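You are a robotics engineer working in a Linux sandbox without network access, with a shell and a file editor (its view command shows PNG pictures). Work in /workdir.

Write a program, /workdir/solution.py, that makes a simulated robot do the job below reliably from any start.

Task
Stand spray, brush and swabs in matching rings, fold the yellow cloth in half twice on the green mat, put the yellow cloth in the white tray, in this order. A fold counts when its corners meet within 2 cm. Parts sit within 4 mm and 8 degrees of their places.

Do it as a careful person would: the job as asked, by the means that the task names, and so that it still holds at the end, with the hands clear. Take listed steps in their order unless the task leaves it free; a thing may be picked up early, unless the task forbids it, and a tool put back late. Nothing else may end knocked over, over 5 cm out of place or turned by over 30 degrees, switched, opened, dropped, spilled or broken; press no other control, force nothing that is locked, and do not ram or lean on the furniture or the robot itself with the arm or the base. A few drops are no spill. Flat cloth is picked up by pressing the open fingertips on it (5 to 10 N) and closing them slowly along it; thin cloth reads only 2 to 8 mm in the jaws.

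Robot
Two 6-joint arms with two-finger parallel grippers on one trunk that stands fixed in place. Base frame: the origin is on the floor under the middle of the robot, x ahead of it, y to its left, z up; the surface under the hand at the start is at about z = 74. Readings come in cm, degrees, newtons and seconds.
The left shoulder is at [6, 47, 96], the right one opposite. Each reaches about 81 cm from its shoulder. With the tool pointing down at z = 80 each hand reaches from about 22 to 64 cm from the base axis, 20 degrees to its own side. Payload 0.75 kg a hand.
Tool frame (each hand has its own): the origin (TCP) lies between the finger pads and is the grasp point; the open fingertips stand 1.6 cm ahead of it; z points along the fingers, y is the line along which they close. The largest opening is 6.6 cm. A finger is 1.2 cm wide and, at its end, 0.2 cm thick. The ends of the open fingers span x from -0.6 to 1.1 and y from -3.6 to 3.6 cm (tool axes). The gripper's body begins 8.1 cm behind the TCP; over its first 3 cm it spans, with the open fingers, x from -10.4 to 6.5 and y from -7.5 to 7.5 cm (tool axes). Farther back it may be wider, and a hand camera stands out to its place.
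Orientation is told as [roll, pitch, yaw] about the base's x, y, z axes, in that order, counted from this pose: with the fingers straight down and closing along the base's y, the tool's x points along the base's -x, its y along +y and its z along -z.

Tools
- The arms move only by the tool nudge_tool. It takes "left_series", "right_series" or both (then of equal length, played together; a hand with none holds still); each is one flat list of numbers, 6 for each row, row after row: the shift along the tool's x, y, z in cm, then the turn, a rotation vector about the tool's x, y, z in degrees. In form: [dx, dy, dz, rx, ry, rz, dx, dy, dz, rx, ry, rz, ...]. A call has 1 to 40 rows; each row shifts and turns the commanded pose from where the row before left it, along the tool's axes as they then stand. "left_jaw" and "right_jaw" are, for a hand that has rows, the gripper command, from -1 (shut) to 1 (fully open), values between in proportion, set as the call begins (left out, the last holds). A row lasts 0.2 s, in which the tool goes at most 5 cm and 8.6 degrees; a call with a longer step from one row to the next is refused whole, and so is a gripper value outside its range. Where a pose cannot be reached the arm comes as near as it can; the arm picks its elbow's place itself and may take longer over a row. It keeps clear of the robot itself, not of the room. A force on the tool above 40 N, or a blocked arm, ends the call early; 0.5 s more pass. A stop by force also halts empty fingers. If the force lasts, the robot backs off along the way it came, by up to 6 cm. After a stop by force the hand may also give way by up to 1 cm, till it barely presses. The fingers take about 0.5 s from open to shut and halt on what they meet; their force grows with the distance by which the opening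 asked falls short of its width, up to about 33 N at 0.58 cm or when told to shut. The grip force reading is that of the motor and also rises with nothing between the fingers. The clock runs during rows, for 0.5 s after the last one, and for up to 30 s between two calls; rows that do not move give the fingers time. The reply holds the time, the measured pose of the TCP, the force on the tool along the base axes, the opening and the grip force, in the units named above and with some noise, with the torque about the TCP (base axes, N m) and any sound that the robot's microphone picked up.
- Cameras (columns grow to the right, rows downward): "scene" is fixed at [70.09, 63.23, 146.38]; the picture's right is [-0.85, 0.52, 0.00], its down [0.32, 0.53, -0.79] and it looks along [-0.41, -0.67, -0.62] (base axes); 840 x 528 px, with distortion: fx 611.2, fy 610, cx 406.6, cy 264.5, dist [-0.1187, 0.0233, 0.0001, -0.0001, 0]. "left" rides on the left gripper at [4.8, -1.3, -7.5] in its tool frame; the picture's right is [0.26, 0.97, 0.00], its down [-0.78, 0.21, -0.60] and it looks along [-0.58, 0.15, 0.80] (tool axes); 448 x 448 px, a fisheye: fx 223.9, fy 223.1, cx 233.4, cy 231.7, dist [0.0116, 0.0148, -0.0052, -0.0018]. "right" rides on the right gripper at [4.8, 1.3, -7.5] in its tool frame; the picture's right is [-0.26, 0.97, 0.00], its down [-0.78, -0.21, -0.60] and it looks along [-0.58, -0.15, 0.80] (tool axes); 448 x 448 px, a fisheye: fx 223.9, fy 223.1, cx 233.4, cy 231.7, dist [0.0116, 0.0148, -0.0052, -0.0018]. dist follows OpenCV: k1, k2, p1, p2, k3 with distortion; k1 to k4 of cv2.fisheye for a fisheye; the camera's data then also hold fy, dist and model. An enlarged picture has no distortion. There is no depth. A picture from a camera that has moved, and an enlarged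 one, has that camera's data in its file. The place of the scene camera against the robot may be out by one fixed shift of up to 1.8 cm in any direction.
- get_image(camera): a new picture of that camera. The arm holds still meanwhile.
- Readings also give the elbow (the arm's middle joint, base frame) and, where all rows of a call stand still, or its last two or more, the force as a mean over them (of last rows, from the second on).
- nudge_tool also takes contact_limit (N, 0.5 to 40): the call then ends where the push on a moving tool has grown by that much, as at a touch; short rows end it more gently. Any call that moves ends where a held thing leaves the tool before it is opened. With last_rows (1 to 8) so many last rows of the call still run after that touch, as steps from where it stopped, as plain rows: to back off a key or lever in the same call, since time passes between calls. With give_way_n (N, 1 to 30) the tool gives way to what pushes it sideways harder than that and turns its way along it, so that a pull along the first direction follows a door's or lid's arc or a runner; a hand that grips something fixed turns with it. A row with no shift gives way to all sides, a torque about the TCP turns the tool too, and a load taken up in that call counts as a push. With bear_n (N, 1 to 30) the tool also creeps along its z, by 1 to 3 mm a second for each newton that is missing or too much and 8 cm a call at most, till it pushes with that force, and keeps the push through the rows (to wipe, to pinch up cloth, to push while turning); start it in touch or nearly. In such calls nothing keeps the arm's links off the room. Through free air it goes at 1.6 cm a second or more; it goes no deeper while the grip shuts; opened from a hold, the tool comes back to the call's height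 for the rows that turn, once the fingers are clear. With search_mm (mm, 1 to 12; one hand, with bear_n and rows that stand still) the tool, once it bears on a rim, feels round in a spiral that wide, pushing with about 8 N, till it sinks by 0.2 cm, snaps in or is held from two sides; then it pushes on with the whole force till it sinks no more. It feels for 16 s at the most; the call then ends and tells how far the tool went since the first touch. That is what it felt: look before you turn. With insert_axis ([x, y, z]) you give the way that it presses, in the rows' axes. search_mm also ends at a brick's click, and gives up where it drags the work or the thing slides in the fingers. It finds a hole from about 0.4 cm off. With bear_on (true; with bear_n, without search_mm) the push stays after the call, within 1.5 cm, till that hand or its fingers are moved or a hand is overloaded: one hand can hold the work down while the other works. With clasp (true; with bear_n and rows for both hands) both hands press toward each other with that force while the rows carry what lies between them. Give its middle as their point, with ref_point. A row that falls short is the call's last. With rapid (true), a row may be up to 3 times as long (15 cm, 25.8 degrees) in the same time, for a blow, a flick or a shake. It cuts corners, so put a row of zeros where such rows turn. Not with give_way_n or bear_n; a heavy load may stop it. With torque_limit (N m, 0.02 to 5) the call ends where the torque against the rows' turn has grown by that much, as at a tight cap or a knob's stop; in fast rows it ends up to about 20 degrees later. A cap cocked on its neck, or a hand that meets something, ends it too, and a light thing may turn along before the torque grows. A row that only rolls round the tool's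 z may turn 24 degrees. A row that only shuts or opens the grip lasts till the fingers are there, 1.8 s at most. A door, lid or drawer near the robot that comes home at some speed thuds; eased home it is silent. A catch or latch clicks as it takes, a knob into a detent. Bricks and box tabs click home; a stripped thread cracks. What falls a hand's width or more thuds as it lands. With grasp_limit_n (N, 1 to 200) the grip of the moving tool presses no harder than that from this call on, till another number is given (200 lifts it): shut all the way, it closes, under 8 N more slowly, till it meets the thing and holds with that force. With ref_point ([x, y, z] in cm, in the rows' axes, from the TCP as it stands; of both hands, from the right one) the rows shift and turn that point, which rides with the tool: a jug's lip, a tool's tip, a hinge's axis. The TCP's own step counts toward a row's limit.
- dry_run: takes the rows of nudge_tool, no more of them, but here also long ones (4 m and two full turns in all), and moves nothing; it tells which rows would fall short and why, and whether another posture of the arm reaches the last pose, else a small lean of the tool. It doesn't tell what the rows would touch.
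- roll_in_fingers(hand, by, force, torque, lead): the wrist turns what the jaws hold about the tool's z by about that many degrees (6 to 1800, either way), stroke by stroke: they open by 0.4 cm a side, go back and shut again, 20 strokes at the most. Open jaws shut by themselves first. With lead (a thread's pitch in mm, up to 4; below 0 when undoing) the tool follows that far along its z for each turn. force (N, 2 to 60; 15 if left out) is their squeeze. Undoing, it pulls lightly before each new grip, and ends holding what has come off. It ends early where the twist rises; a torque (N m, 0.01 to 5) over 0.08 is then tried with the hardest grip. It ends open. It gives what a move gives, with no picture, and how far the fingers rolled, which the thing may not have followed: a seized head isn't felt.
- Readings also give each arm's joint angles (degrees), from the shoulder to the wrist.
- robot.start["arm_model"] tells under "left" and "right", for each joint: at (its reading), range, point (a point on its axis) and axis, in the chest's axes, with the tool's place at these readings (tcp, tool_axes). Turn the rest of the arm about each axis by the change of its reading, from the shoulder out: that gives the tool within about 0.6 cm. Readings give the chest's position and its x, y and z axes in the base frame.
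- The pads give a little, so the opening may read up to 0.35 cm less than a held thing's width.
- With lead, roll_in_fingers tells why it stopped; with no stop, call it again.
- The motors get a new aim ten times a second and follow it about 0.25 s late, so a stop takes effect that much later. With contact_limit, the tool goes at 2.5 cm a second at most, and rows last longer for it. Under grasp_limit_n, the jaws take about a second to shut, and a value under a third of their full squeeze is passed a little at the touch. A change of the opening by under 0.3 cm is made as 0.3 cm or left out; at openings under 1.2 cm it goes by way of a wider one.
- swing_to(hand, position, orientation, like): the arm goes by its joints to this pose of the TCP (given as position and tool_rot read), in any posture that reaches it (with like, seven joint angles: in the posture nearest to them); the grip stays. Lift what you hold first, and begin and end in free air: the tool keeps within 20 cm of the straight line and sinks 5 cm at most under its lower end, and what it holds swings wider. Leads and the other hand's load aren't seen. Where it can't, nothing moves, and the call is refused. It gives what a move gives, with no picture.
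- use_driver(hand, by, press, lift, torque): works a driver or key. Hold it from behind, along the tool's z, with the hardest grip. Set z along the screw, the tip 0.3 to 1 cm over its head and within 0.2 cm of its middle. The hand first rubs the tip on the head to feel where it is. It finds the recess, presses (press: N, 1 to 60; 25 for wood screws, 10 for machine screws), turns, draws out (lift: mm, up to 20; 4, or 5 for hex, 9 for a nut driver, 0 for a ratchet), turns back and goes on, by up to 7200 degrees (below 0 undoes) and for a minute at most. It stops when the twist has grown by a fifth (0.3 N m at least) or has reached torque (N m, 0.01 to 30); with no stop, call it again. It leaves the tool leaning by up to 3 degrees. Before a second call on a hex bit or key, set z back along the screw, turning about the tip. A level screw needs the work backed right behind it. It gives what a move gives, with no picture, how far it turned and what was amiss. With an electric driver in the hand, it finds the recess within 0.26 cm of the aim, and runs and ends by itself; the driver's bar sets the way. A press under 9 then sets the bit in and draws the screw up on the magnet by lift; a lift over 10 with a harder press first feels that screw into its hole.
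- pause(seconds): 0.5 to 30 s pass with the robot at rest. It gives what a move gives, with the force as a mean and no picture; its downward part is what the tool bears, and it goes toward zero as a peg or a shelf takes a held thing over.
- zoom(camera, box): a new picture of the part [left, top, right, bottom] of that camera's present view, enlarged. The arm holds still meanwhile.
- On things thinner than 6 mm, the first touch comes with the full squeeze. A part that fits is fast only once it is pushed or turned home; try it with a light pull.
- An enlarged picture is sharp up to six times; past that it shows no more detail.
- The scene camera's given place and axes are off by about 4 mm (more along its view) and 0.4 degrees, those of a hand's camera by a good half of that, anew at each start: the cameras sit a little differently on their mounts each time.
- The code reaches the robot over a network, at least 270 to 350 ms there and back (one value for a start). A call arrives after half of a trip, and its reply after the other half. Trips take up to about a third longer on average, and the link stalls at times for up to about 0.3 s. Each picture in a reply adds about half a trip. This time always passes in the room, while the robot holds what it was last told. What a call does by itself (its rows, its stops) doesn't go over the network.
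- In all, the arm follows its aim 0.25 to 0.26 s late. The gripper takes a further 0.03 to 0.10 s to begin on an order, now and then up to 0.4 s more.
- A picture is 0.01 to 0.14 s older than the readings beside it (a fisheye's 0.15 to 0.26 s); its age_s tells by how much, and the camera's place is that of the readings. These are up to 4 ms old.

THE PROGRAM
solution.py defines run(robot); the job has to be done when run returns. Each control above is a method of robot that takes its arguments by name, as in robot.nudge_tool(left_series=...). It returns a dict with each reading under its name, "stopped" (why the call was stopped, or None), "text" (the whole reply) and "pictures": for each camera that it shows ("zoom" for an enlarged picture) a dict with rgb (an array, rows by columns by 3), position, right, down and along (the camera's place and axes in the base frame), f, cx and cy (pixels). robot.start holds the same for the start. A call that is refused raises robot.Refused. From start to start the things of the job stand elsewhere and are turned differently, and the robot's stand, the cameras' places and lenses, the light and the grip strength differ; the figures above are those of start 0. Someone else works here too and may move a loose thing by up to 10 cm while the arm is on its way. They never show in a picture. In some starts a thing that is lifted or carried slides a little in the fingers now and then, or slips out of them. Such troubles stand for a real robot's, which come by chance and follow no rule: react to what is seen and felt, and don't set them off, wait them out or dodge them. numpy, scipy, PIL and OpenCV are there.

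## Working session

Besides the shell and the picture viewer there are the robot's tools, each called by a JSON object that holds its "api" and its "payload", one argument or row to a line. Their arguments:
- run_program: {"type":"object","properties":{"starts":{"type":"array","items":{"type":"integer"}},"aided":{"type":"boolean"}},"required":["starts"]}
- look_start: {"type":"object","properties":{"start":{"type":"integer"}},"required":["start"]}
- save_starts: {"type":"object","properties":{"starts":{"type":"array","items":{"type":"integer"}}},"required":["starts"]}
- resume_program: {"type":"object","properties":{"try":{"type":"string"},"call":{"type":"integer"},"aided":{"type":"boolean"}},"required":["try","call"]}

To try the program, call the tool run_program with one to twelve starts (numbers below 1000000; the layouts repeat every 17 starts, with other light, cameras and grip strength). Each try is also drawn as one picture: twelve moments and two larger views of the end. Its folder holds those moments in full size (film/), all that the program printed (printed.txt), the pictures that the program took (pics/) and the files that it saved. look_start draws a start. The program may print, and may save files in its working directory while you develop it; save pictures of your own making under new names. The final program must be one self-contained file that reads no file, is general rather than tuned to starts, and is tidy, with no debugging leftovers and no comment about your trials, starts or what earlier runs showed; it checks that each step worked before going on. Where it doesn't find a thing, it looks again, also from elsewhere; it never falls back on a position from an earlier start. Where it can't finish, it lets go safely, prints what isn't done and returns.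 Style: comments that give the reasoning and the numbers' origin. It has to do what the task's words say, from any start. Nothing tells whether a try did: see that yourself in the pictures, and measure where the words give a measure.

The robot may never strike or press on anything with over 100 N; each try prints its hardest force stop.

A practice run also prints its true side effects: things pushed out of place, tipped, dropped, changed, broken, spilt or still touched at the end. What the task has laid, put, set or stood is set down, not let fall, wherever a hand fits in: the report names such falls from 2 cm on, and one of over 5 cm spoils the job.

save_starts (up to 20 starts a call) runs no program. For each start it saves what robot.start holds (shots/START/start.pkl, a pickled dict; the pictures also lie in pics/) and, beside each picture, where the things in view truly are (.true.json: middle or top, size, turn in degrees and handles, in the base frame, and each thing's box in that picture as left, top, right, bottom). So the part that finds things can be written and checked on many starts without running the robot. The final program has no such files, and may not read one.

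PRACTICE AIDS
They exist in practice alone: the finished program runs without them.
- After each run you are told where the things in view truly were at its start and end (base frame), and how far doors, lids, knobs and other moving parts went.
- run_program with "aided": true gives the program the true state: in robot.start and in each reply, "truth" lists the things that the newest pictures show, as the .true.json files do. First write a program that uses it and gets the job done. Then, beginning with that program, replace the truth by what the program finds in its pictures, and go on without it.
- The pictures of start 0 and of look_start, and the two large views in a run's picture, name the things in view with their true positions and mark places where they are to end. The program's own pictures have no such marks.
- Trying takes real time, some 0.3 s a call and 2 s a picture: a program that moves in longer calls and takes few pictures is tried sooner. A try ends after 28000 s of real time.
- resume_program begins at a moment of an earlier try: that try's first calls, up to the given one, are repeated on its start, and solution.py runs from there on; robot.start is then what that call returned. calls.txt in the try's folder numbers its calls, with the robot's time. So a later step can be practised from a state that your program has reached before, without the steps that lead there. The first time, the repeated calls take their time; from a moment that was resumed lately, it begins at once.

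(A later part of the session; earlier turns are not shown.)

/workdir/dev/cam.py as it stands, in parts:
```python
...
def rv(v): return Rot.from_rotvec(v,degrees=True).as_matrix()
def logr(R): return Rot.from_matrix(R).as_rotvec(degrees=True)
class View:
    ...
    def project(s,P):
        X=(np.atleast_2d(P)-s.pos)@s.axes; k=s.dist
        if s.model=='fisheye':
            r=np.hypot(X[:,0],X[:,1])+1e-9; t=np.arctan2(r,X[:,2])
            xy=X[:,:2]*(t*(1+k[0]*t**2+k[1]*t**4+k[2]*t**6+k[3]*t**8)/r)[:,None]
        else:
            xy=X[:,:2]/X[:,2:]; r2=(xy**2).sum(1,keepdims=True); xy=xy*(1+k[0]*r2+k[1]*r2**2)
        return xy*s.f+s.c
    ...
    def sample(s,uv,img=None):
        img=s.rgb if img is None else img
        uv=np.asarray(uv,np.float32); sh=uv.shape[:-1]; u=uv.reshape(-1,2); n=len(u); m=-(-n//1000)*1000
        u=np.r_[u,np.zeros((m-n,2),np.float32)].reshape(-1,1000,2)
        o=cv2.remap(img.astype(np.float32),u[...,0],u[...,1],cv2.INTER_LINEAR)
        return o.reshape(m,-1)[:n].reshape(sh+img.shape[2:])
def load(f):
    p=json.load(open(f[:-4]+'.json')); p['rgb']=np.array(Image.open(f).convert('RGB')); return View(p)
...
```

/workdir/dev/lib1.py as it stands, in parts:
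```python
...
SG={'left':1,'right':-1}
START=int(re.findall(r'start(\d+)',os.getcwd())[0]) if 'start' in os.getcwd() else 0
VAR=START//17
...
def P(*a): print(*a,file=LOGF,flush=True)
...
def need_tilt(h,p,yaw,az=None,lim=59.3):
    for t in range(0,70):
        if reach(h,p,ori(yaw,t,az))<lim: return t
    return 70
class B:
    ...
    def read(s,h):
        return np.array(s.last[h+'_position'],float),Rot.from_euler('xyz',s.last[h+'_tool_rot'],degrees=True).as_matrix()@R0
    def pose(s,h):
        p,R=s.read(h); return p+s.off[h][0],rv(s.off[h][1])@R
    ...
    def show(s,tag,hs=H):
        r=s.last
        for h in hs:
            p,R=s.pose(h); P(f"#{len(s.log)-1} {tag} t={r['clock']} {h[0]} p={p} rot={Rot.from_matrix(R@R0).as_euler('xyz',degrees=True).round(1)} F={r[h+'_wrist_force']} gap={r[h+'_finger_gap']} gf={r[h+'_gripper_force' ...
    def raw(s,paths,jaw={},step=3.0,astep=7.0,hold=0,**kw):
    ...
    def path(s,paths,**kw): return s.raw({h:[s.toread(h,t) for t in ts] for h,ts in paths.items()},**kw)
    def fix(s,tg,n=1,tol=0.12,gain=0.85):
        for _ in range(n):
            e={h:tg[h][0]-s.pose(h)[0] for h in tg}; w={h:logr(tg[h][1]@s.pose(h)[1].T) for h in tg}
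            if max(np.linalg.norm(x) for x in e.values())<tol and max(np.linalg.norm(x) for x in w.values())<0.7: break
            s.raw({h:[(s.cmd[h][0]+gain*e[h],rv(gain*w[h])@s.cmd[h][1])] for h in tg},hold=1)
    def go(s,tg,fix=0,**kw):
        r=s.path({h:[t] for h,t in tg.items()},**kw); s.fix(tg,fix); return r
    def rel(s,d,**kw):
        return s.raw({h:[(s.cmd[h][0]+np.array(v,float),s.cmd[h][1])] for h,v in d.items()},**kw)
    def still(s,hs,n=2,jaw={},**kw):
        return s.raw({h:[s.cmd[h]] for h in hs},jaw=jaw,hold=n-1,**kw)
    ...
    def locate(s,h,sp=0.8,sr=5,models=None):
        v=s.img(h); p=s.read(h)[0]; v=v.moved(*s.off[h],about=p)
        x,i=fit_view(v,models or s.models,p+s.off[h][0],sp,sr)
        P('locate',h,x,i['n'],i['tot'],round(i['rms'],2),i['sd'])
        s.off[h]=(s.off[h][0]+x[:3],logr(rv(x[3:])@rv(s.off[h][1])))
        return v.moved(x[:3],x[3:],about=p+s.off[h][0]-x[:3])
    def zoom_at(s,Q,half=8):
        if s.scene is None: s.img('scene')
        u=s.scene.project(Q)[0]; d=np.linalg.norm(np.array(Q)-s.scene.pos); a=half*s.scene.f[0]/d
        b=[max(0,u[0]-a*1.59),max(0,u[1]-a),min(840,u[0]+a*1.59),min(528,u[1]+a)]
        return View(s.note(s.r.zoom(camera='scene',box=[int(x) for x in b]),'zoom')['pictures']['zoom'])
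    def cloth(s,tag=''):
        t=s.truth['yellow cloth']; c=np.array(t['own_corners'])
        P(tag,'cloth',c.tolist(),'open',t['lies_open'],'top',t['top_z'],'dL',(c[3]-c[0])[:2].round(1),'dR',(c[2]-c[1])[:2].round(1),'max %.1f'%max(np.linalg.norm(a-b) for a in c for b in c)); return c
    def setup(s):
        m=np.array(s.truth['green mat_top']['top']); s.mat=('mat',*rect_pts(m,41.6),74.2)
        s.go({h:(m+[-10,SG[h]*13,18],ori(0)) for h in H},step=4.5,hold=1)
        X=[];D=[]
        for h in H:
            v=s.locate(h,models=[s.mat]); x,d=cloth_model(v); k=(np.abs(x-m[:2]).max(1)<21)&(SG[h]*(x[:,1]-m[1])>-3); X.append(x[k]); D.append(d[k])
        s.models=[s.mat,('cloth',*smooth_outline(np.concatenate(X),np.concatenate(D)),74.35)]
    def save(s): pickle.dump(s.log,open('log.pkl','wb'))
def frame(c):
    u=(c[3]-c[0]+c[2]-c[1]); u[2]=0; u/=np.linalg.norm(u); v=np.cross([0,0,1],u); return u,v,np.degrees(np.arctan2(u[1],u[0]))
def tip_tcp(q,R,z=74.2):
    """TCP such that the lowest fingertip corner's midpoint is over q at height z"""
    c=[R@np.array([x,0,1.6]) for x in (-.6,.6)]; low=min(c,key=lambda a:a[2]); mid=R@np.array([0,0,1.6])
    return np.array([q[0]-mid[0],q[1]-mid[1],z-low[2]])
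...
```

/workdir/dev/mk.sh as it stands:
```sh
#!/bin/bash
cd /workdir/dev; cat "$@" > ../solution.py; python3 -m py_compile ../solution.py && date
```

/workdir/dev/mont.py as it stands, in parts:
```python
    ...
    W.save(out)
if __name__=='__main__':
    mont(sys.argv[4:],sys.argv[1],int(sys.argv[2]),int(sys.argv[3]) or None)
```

View /tmp/a.png

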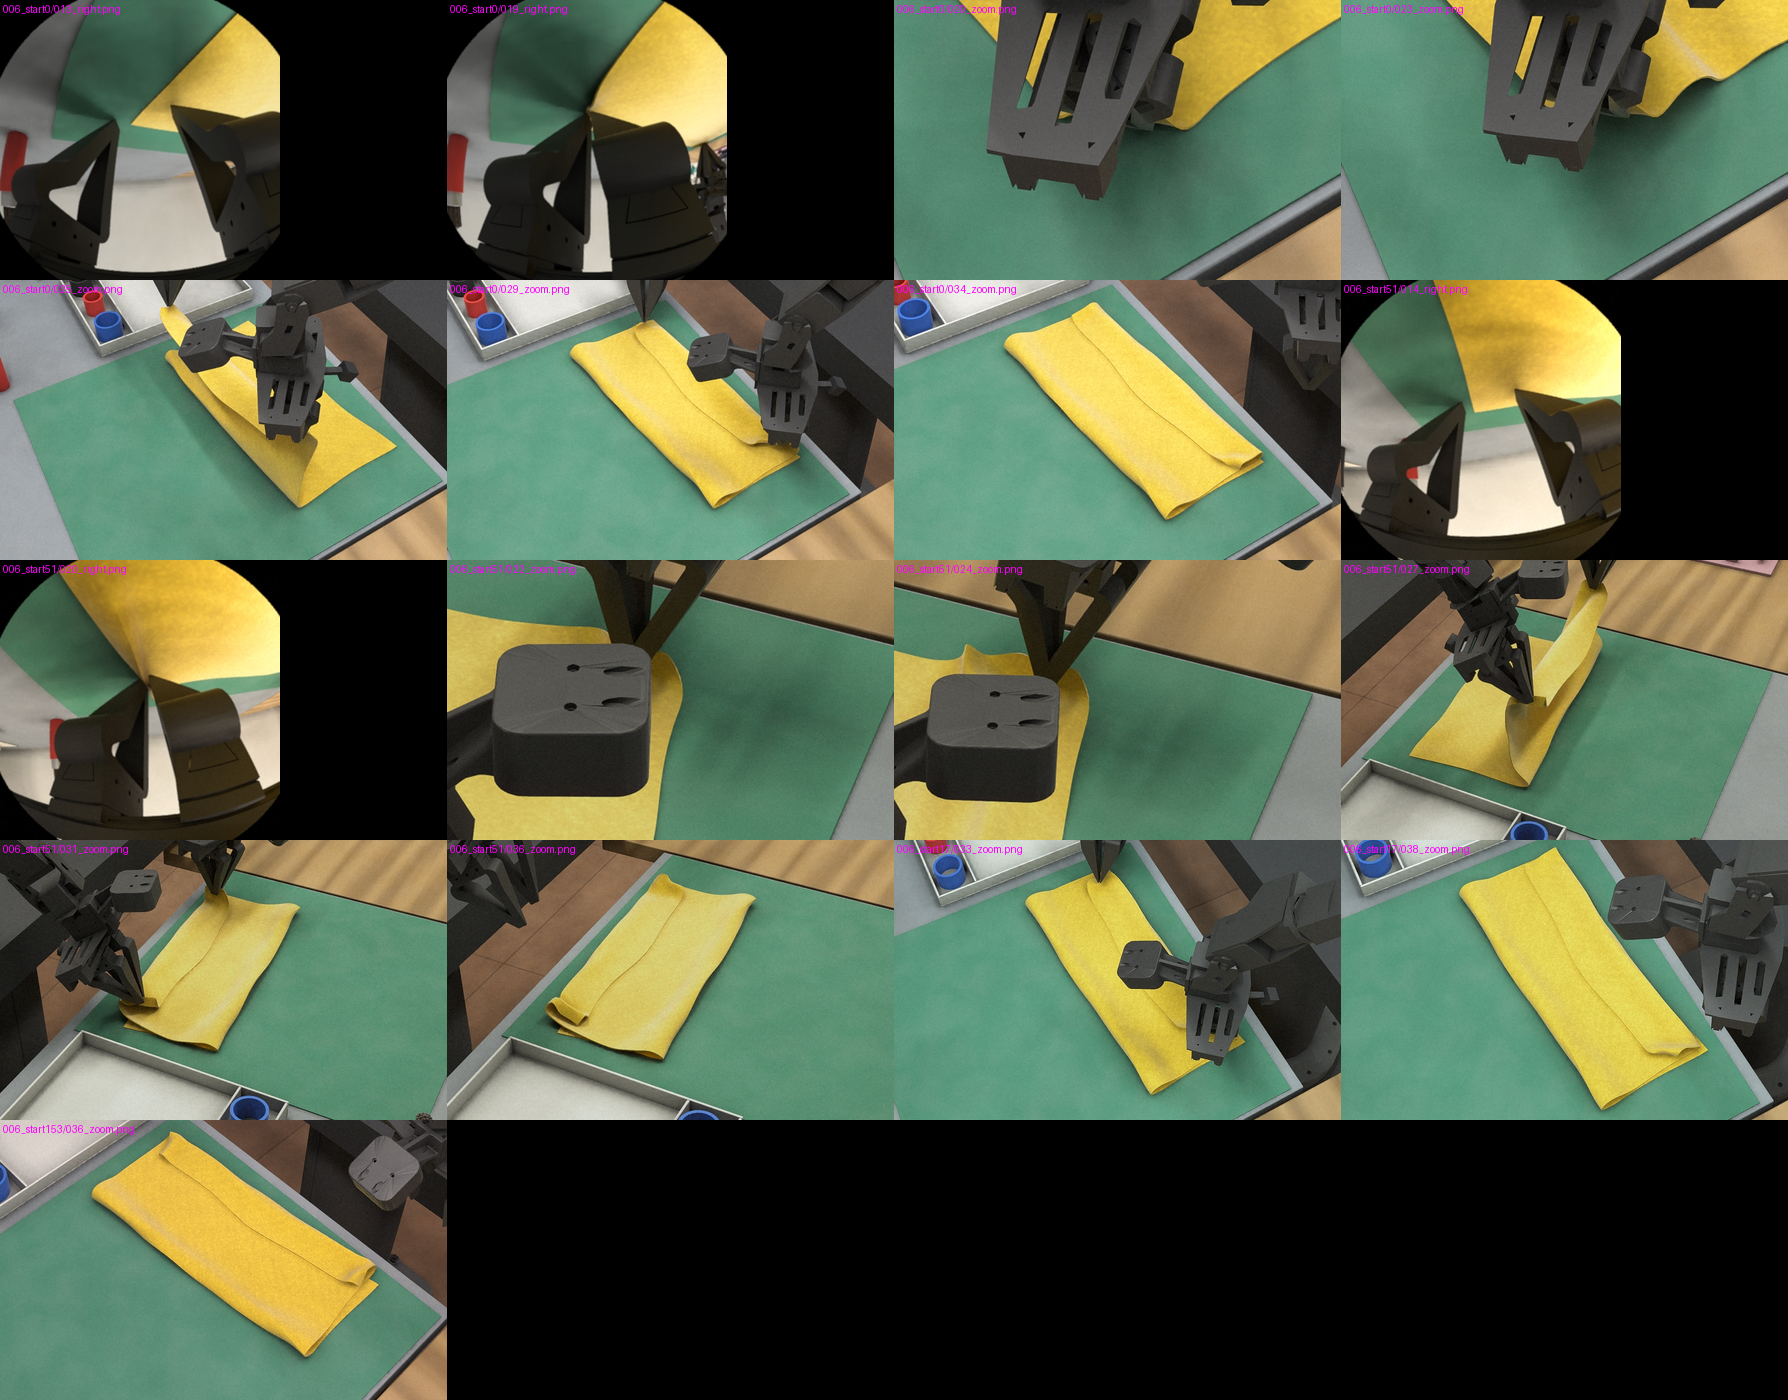

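```bash
cd /workdir/dev; cat > t3.py <<'E'
from cam import *
import glob,pickle
R0=np.diag([-1.,1,-1])
exec(open('lib1.py').read().split('class B')[0].split('LOGF')[0]); 
def rz(a): return rv([0,0,a])
def dirv(a): return np.array([np.cos(np.radians(a)),np.sin(np.radians(a)),0])
def ori(yaw,tilt=0,az=None): return rv(dirv(az-90)*tilt)@rz(yaw)@R0
def jac(m,q):
    R=np.eye(3); t=np.zeros(3); cols=[]
    for k in (0,1,3,4,5,6):
        a=R@m['axis'][k]; p=R@m['point'][k]+t; cols.append((a,p)); Q=rv(a*(q[k]-m['at'][k])); R=Q@R; t=Q@(t-p)+p
    tcp=R@m['tcp']+t
    return np.array([np.r_[np.cross(a,tcp-p),a] for a,p in cols]).T,tcp
L=[((32,18,92),0,0,0),((32,18,80),0,0,0),((32,18,80),-45,0,0),((45,18,84),0,0,0),((58,20,80),-45,20,-45),((58,20,80),0,20,-20),((35,16,80),0,45,0),((32,18,80),0,0,0)]
R=[((32,-8,92),0,0,0),((32,-8,80),0,0,0),((32,-8,80),45,0,0),((45,-8,84),0,0,0),((61,-6,80),45,35,45),((61,-6,80),10,35,20),((35,-8,80),0,45,0),((32,-8,80),0,0,0)]
for run in sorted(glob.glob('../runs/005*'))[:3]:
    log=pickle.load(open(run+'/log.pkl','rb')); am=log[0][1]['arm_model']
    for h,S in (('left',L),('right',R)):
        D=[];T=[]
        for q,r in zip(S,[r for w,r in log if w=='nudge']):
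            J,tcp=jac(am[h],r[h+'_joint angles']); Rm=Rot.from_euler('xyz',r[h+'_tool_rot'],degrees=True).as_matrix()@R0
            e=np.r_[np.array(r[h+'_position'])-q[0],np.radians(logr(Rm@ori(*q[1:]).T))]
            dq=np.degrees(np.linalg.solve(J,e)); tau=J.T@np.r_[np.array(r[h+'_mean force'])/100,r[h+'_wrist_torque']]
            D.append(dq);T.append(tau)
            if '005_start0' in run: print(h[0],dq,tau)
        D=np.array(D);T=np.array(T); print(run,h,'deg/Nm',np.array([np.polyfit(T[:,k],D[:,k],1)[0] for k in range(6)]),'off',np.array([np.polyfit(T[:,k],D[:,k],1)[1] for k in range(6)]),'corr',np.array([np.corrcoef(T[:,k],D[:,k])[0,1] for k in range(6)]))
E
python3 t3.py
```

```text
l [-0.17  0.98 -0.42  0.27  0.35 -0.49] [ 0.07  0.05 -1.52  0.02 -0.95  0.02]
l [-0.12 -1.08 -0.57  0.32  0.65 -0.44] [-0.05 -0.72 -0.83 -0.12 -0.15 -0.06]
l [-0.09 -0.91 -0.09  0.48 -0.02 -0.02] [-0.09 -0.7  -0.53 -0.07 -0.05 -0.01]
l [ 0.04 -0.73  0.42  0.7  -0.03 -0.37] [ 0.02  0.53  1.74 -0.01  0.97 -0.02]
l [ 0.09 -0.47  0.38  0.7   0.21 -0.22] [ 0.24  0.14  1.34 -0.07  1.02 -0.03]
l [-0.24  0.18  0.48  1.64 -0.56 -1.13] [-0.19  0.33  0.52 -0.    0.23  0.01]
l [-0.29  0.87 -0.01 -0.37 -0.41  0.61] [ 0.55  0.63 -1.06 -0.2  -0.86  0.05]
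l [ 0.11 -1.01  0.75  0.24 -0.54 -0.06] [ 0.07  0.36  1.53 -0.04  0.72 -0.02]
../runs/005_start0 left deg/Nm [-0.09  0.76  0.32  5.24 -0.09  4.76] off [-0.08 -0.33  0.07  0.83 -0.03 -0.23] corr [-0.13  0.47  0.87  0.65 -0.15  0.33]
r [-0.12 -0.34  0.51 -0.09  0.13 -0.29] [ 0.23  0.56  2.    0.15  1.16 -0.01]
r [-0.08 -0.36 -0.6  -0.23  0.71 -0.15] [ 0.03 -0.89 -0.95  0.07 -0.26  0.04]
r [-0.13 -0.31 -0.24 -0.33  0.2   0.06] [-0.15 -0.73 -0.36 -0.09  0.07 -0.01]
r [ 0.08 -0.04 -0.16 -0.22  0.41 -0.27] [ 0.02  0.93  2.35 -0.07  1.67 -0.05]
r [ 0.12 -0.04 -0.13 -0.44  1.03  0.38] [ 0.3   0.57  2.08 -0.03  1.62 -0.01]
r [-0.12 -0.12  0.39 -0.06 -0.26 -0.12] [-0.65  0.47  1.9   0.03  1.48 -0.  ]
r [-0.46  1.78 -0.69  0.04 -0.09 -0.78] [ 0.62  0.58 -1.18 -0.21 -1.04  0.03]
r [-0.05 -0.43  0.42 -0.27 -0.02 -0.3 ] [ 0.05  0.35  1.93  0.01  1.11 -0.01]
../runs/005_start0 right deg/Nm [-0.14  0.36  0.24 -0.15  0.07 -3.48] off [-0.09 -0.07 -0.3  -0.2   0.22 -0.2 ] corr [-0.31  0.33  0.79 -0.1   0.16 -0.28]
../runs/005_start10 left deg/Nm [ 0.3   0.64  0.33  1.16 -0.1   9.25] off [-0.09 -0.23 -0.1   0.26  0.18 -0.09] corr [ 0.42  0.42  0.86  0.23 -0.17  0.49]
../runs/005_start10 right deg/Nm [-0.07  0.23  0.32  0.25 -0.09  6.46] off [-0.14  0.72  0.32 -0.94 -0.13  0.37] corr [-0.17  0.18  0.93  0.12 -0.37  0.28]
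../runs/005_start17 left deg/Nm [0.39 0.78 0.16 0.55 0.15 0.82] off [-0.   -0.24 -0.01  0.6  -0.01 -0.34] corr [0.52 0.45 0.59 0.13 0.31 0.1 ]
../runs/005_start17 right deg/Nm [  0.06   0.35   0.25  -0.3   -0.04 -14.09] off [-0.04 -0.03 -0.19 -0.63  0.19  0.14] corr [ 0.17  0.3   0.64 -0.08 -0.13 -0.67]
```

```bash
cd /workdir/dev; cat >> lib1.py <<'E'
def pinch(b,inner,out,Rs,W,step=1.0,look=True,press=7):
    hs=list(inner); tg={h:(tip_tcp(inner[h]+out[h]*W/2,Rs[h]),Rs[h]) for h in hs}
    b.go({h:(tg[h][0]+up*4,tg[h][1]) for h in hs},jaw={h:W for h in hs},hold=1,step=4)
    if look:
        for h in hs: b.locate(h,0.4,1.5)
    t2={h:(tg[h][0]+up*1.0,tg[h][1]) for h in hs}
    b.go(t2,fix=2,hold=1); b.show('near',hs)
    b.rel({h:-up*1.2 for h in hs},step=.6)
    b.still(hs,n=8,bear_n=press); b.show('bear',hs)
    w=W
    while w>0:
        w2=w-step if w-step>1.25 else 0
        b.rel({h:-out[h]*(w-max(w2,.4))/2 for h in hs},jaw={h:w2 for h in hs},bear_n=press,step=.26,grasp_limit_n=25); w=w2
    b.still(hs,n=2,jaw={h:0 for h in hs}); b.show('shut',hs)
    tips={h:tip(b,h) for h in hs}
    b.raw({h:[(b.cmd[h][0]-b.cmd[h][1][:,2]*2+up*2,b.cmd[h][1])] for h in hs},step=1.,hold=1)
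    for h in hs:
        z=b.cmd[h][1][:,2]; s=(b.read(h)[0][2]+0.7-b.cmd[h][0][2])/z[2]; b.cmd[h]=(b.cmd[h][0]+s*z,b.cmd[h][1])
    b.show('lift',hs); return tips
def tip(b,h):
    p,R=b.pose(h); return p+R[:,2]*1.4
def at_tip(q,R): return (q-R[:,2]*1.4,R)
def smooth(x): x=np.clip(x,0,1); return x*x*(3-2*x)
E
cat > ortho.py <<'E'
import sys,glob,re
from cam import *
def ortho(v,x0,x1,y0,y1,z=74.6,ppc=10):
    xs=np.arange(x1,x0,-1/ppc); ys=np.arange(y1,y0,-1/ppc); X,Y=np.meshgrid(xs,ys,indexing='ij')
    uv=v.project(np.c_[X.ravel(),Y.ravel(),np.full(X.size,z)]).reshape(X.shape+(2,))
    return np.clip(v.sample(uv),0,255).astype(np.uint8)
def runs(n): return sorted(glob.glob(f'/workdir/runs/{int(n):03d}_*'),key=lambda r:int(re.findall(r'start(\d+)',r)[0]))
def tile(ims,cols,out='/tmp/a.png'):
    h=max(m.shape[0] for m in ims); w=max(m.shape[1] for m in ims); W=np.zeros((h*(-(-len(ims)//cols)),w*cols,3),np.uint8)
    for i,m in enumerate(ims): W[i//cols*h:i//cols*h+m.shape[0],i%cols*w:i%cols*w+m.shape[1]]=m
    Image.fromarray(W).save(out)
if __name__=='__main__':
    ims=[]; k=int(sys.argv[2]) if len(sys.argv)>2 else -1; box=eval(sys.argv[3]) if len(sys.argv)>3 else (24,50,-14,27)
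    for r in runs(sys.argv[1]):
        o=open(r+'/out.txt').read().split('\n'); print(r.split('_')[-1],o[0],' '.join(re.findall(r'gap=[\d.]+',' '.join(l for l in o if ' lift ' in l))))
        for l in o:
            if l.startswith(('RESULT','STOP')): print('    ',re.sub(r'cloth \[\[.*\]\]','',l)[:150])
        f=sorted(glob.glob(r+'/pics/*zoom.png'))
        if not f: continue
        m=ortho(load(f[k]),*box).copy(); cv2.putText(m,r.split('start')[-1],(3,16),0,.6,(255,0,255),2); ims.append(m)
    tile(ims,4)
E
cat > e5.py <<'E'
VARS=[dict(phi=45,d=3,rot=90,te=0),dict(phi=45,d=3,rot=90,te=40),dict(phi=45,d=2.2,rot=90,te=40),dict(phi=45,d=3,rot=135,te=0),
dict(phi=60,d=2.5,rot=120,te=0),dict(phi=60,d=2.5,rot=120,te=40),dict(phi=80,d=2.2,rot=160,te=0),dict(phi=80,d=2.2,rot=160,te=40),
dict(phi=80,d=3,rot=160,te=40),dict(phi=80,d=2.2,rot=0,te=55,az=0),dict(phi=80,d=2.2,rot=90,te=45,az=30),dict(phi=80,d=1.5,rot=160,te=20)]
def exp(b):
    V=VARS[VAR%len(VARS)]; P(V); b.setup()
    c=b.cloth(); u,v,yaw=frame(c); far={'left':c[3],'right':c[2]}; near={'left':c[0],'right':c[1]}
    phi=V['phi']; d=V['d']; W=d+1.0; out={}; inner={}; Rs={}; t0={}
    for h in H:
        n=dirv(yaw+SG[h]*phi); out[h]=n; ty=yaw+SG[h]*(phi-90)
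        inner[h]=far[h]-u*(0.5 if phi>60 else 0)-n*d
        t0[h]=need_tilt(h,inner[h]+n*W/2+up*1.5,ty); Rs[h]=rv(np.cross(up,n)*1.5)@ori(ty,t0[h])
    pinch(b,inner,out,Rs,W); b.cloth('lift')
    paths={}
    for h in H:
        off=far[h]-inner[h]; e=near[h]+u*(off@u-0.5)-v*(off@v); e[2]=75.3; p0=inner[h].copy(); p0[2]=tip(b,h)[2]
        ty=yaw+SG[h]*(phi-90); paths[h]=[]
        T0=dirv(ty)*t0[h]; T1=dirv(yaw-SG[h]*V.get('az',phi))*V['te']
        for a in np.linspace(0,np.pi,17)[1:]:
            f=(1-np.cos(a))/2; g=smooth((a/np.pi-.1)/.75); T=T0*(1-f)+T1*f
            R=ori(ty-SG[h]*V['rot']*g,np.linalg.norm(T),np.degrees(np.arctan2(T[1],T[0])))
            paths[h].append(at_tip(p0*(1-f)+e*f+up*10.5*np.sin(a),R))
    b.path({h:paths[h][:8] for h in H},step=2); b.show('top'); b.zoom_at(c.mean(0)+up*4,18)
    b.path({h:paths[h][8:] for h in H},step=2,hold=1); b.fix({h:paths[h][-1] for h in H}); b.show('end'); b.zoom_at(c.mean(0)-u*8,18); b.cloth('end')
    b.still(H,n=4,jaw={h:3 for h in H}); b.rel({h:up*2+(-u+SG[h]*v)*2 for h in H},step=1); b.rel({h:up*14+SG[h]*v*8-u*4 for h in H})
    b.zoom_at(c.mean(0)-u*8,16); b.cloth('RESULT')
E
./mk.sh cam.py lib1.py e5.py
```

```text
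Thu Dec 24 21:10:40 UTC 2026
```

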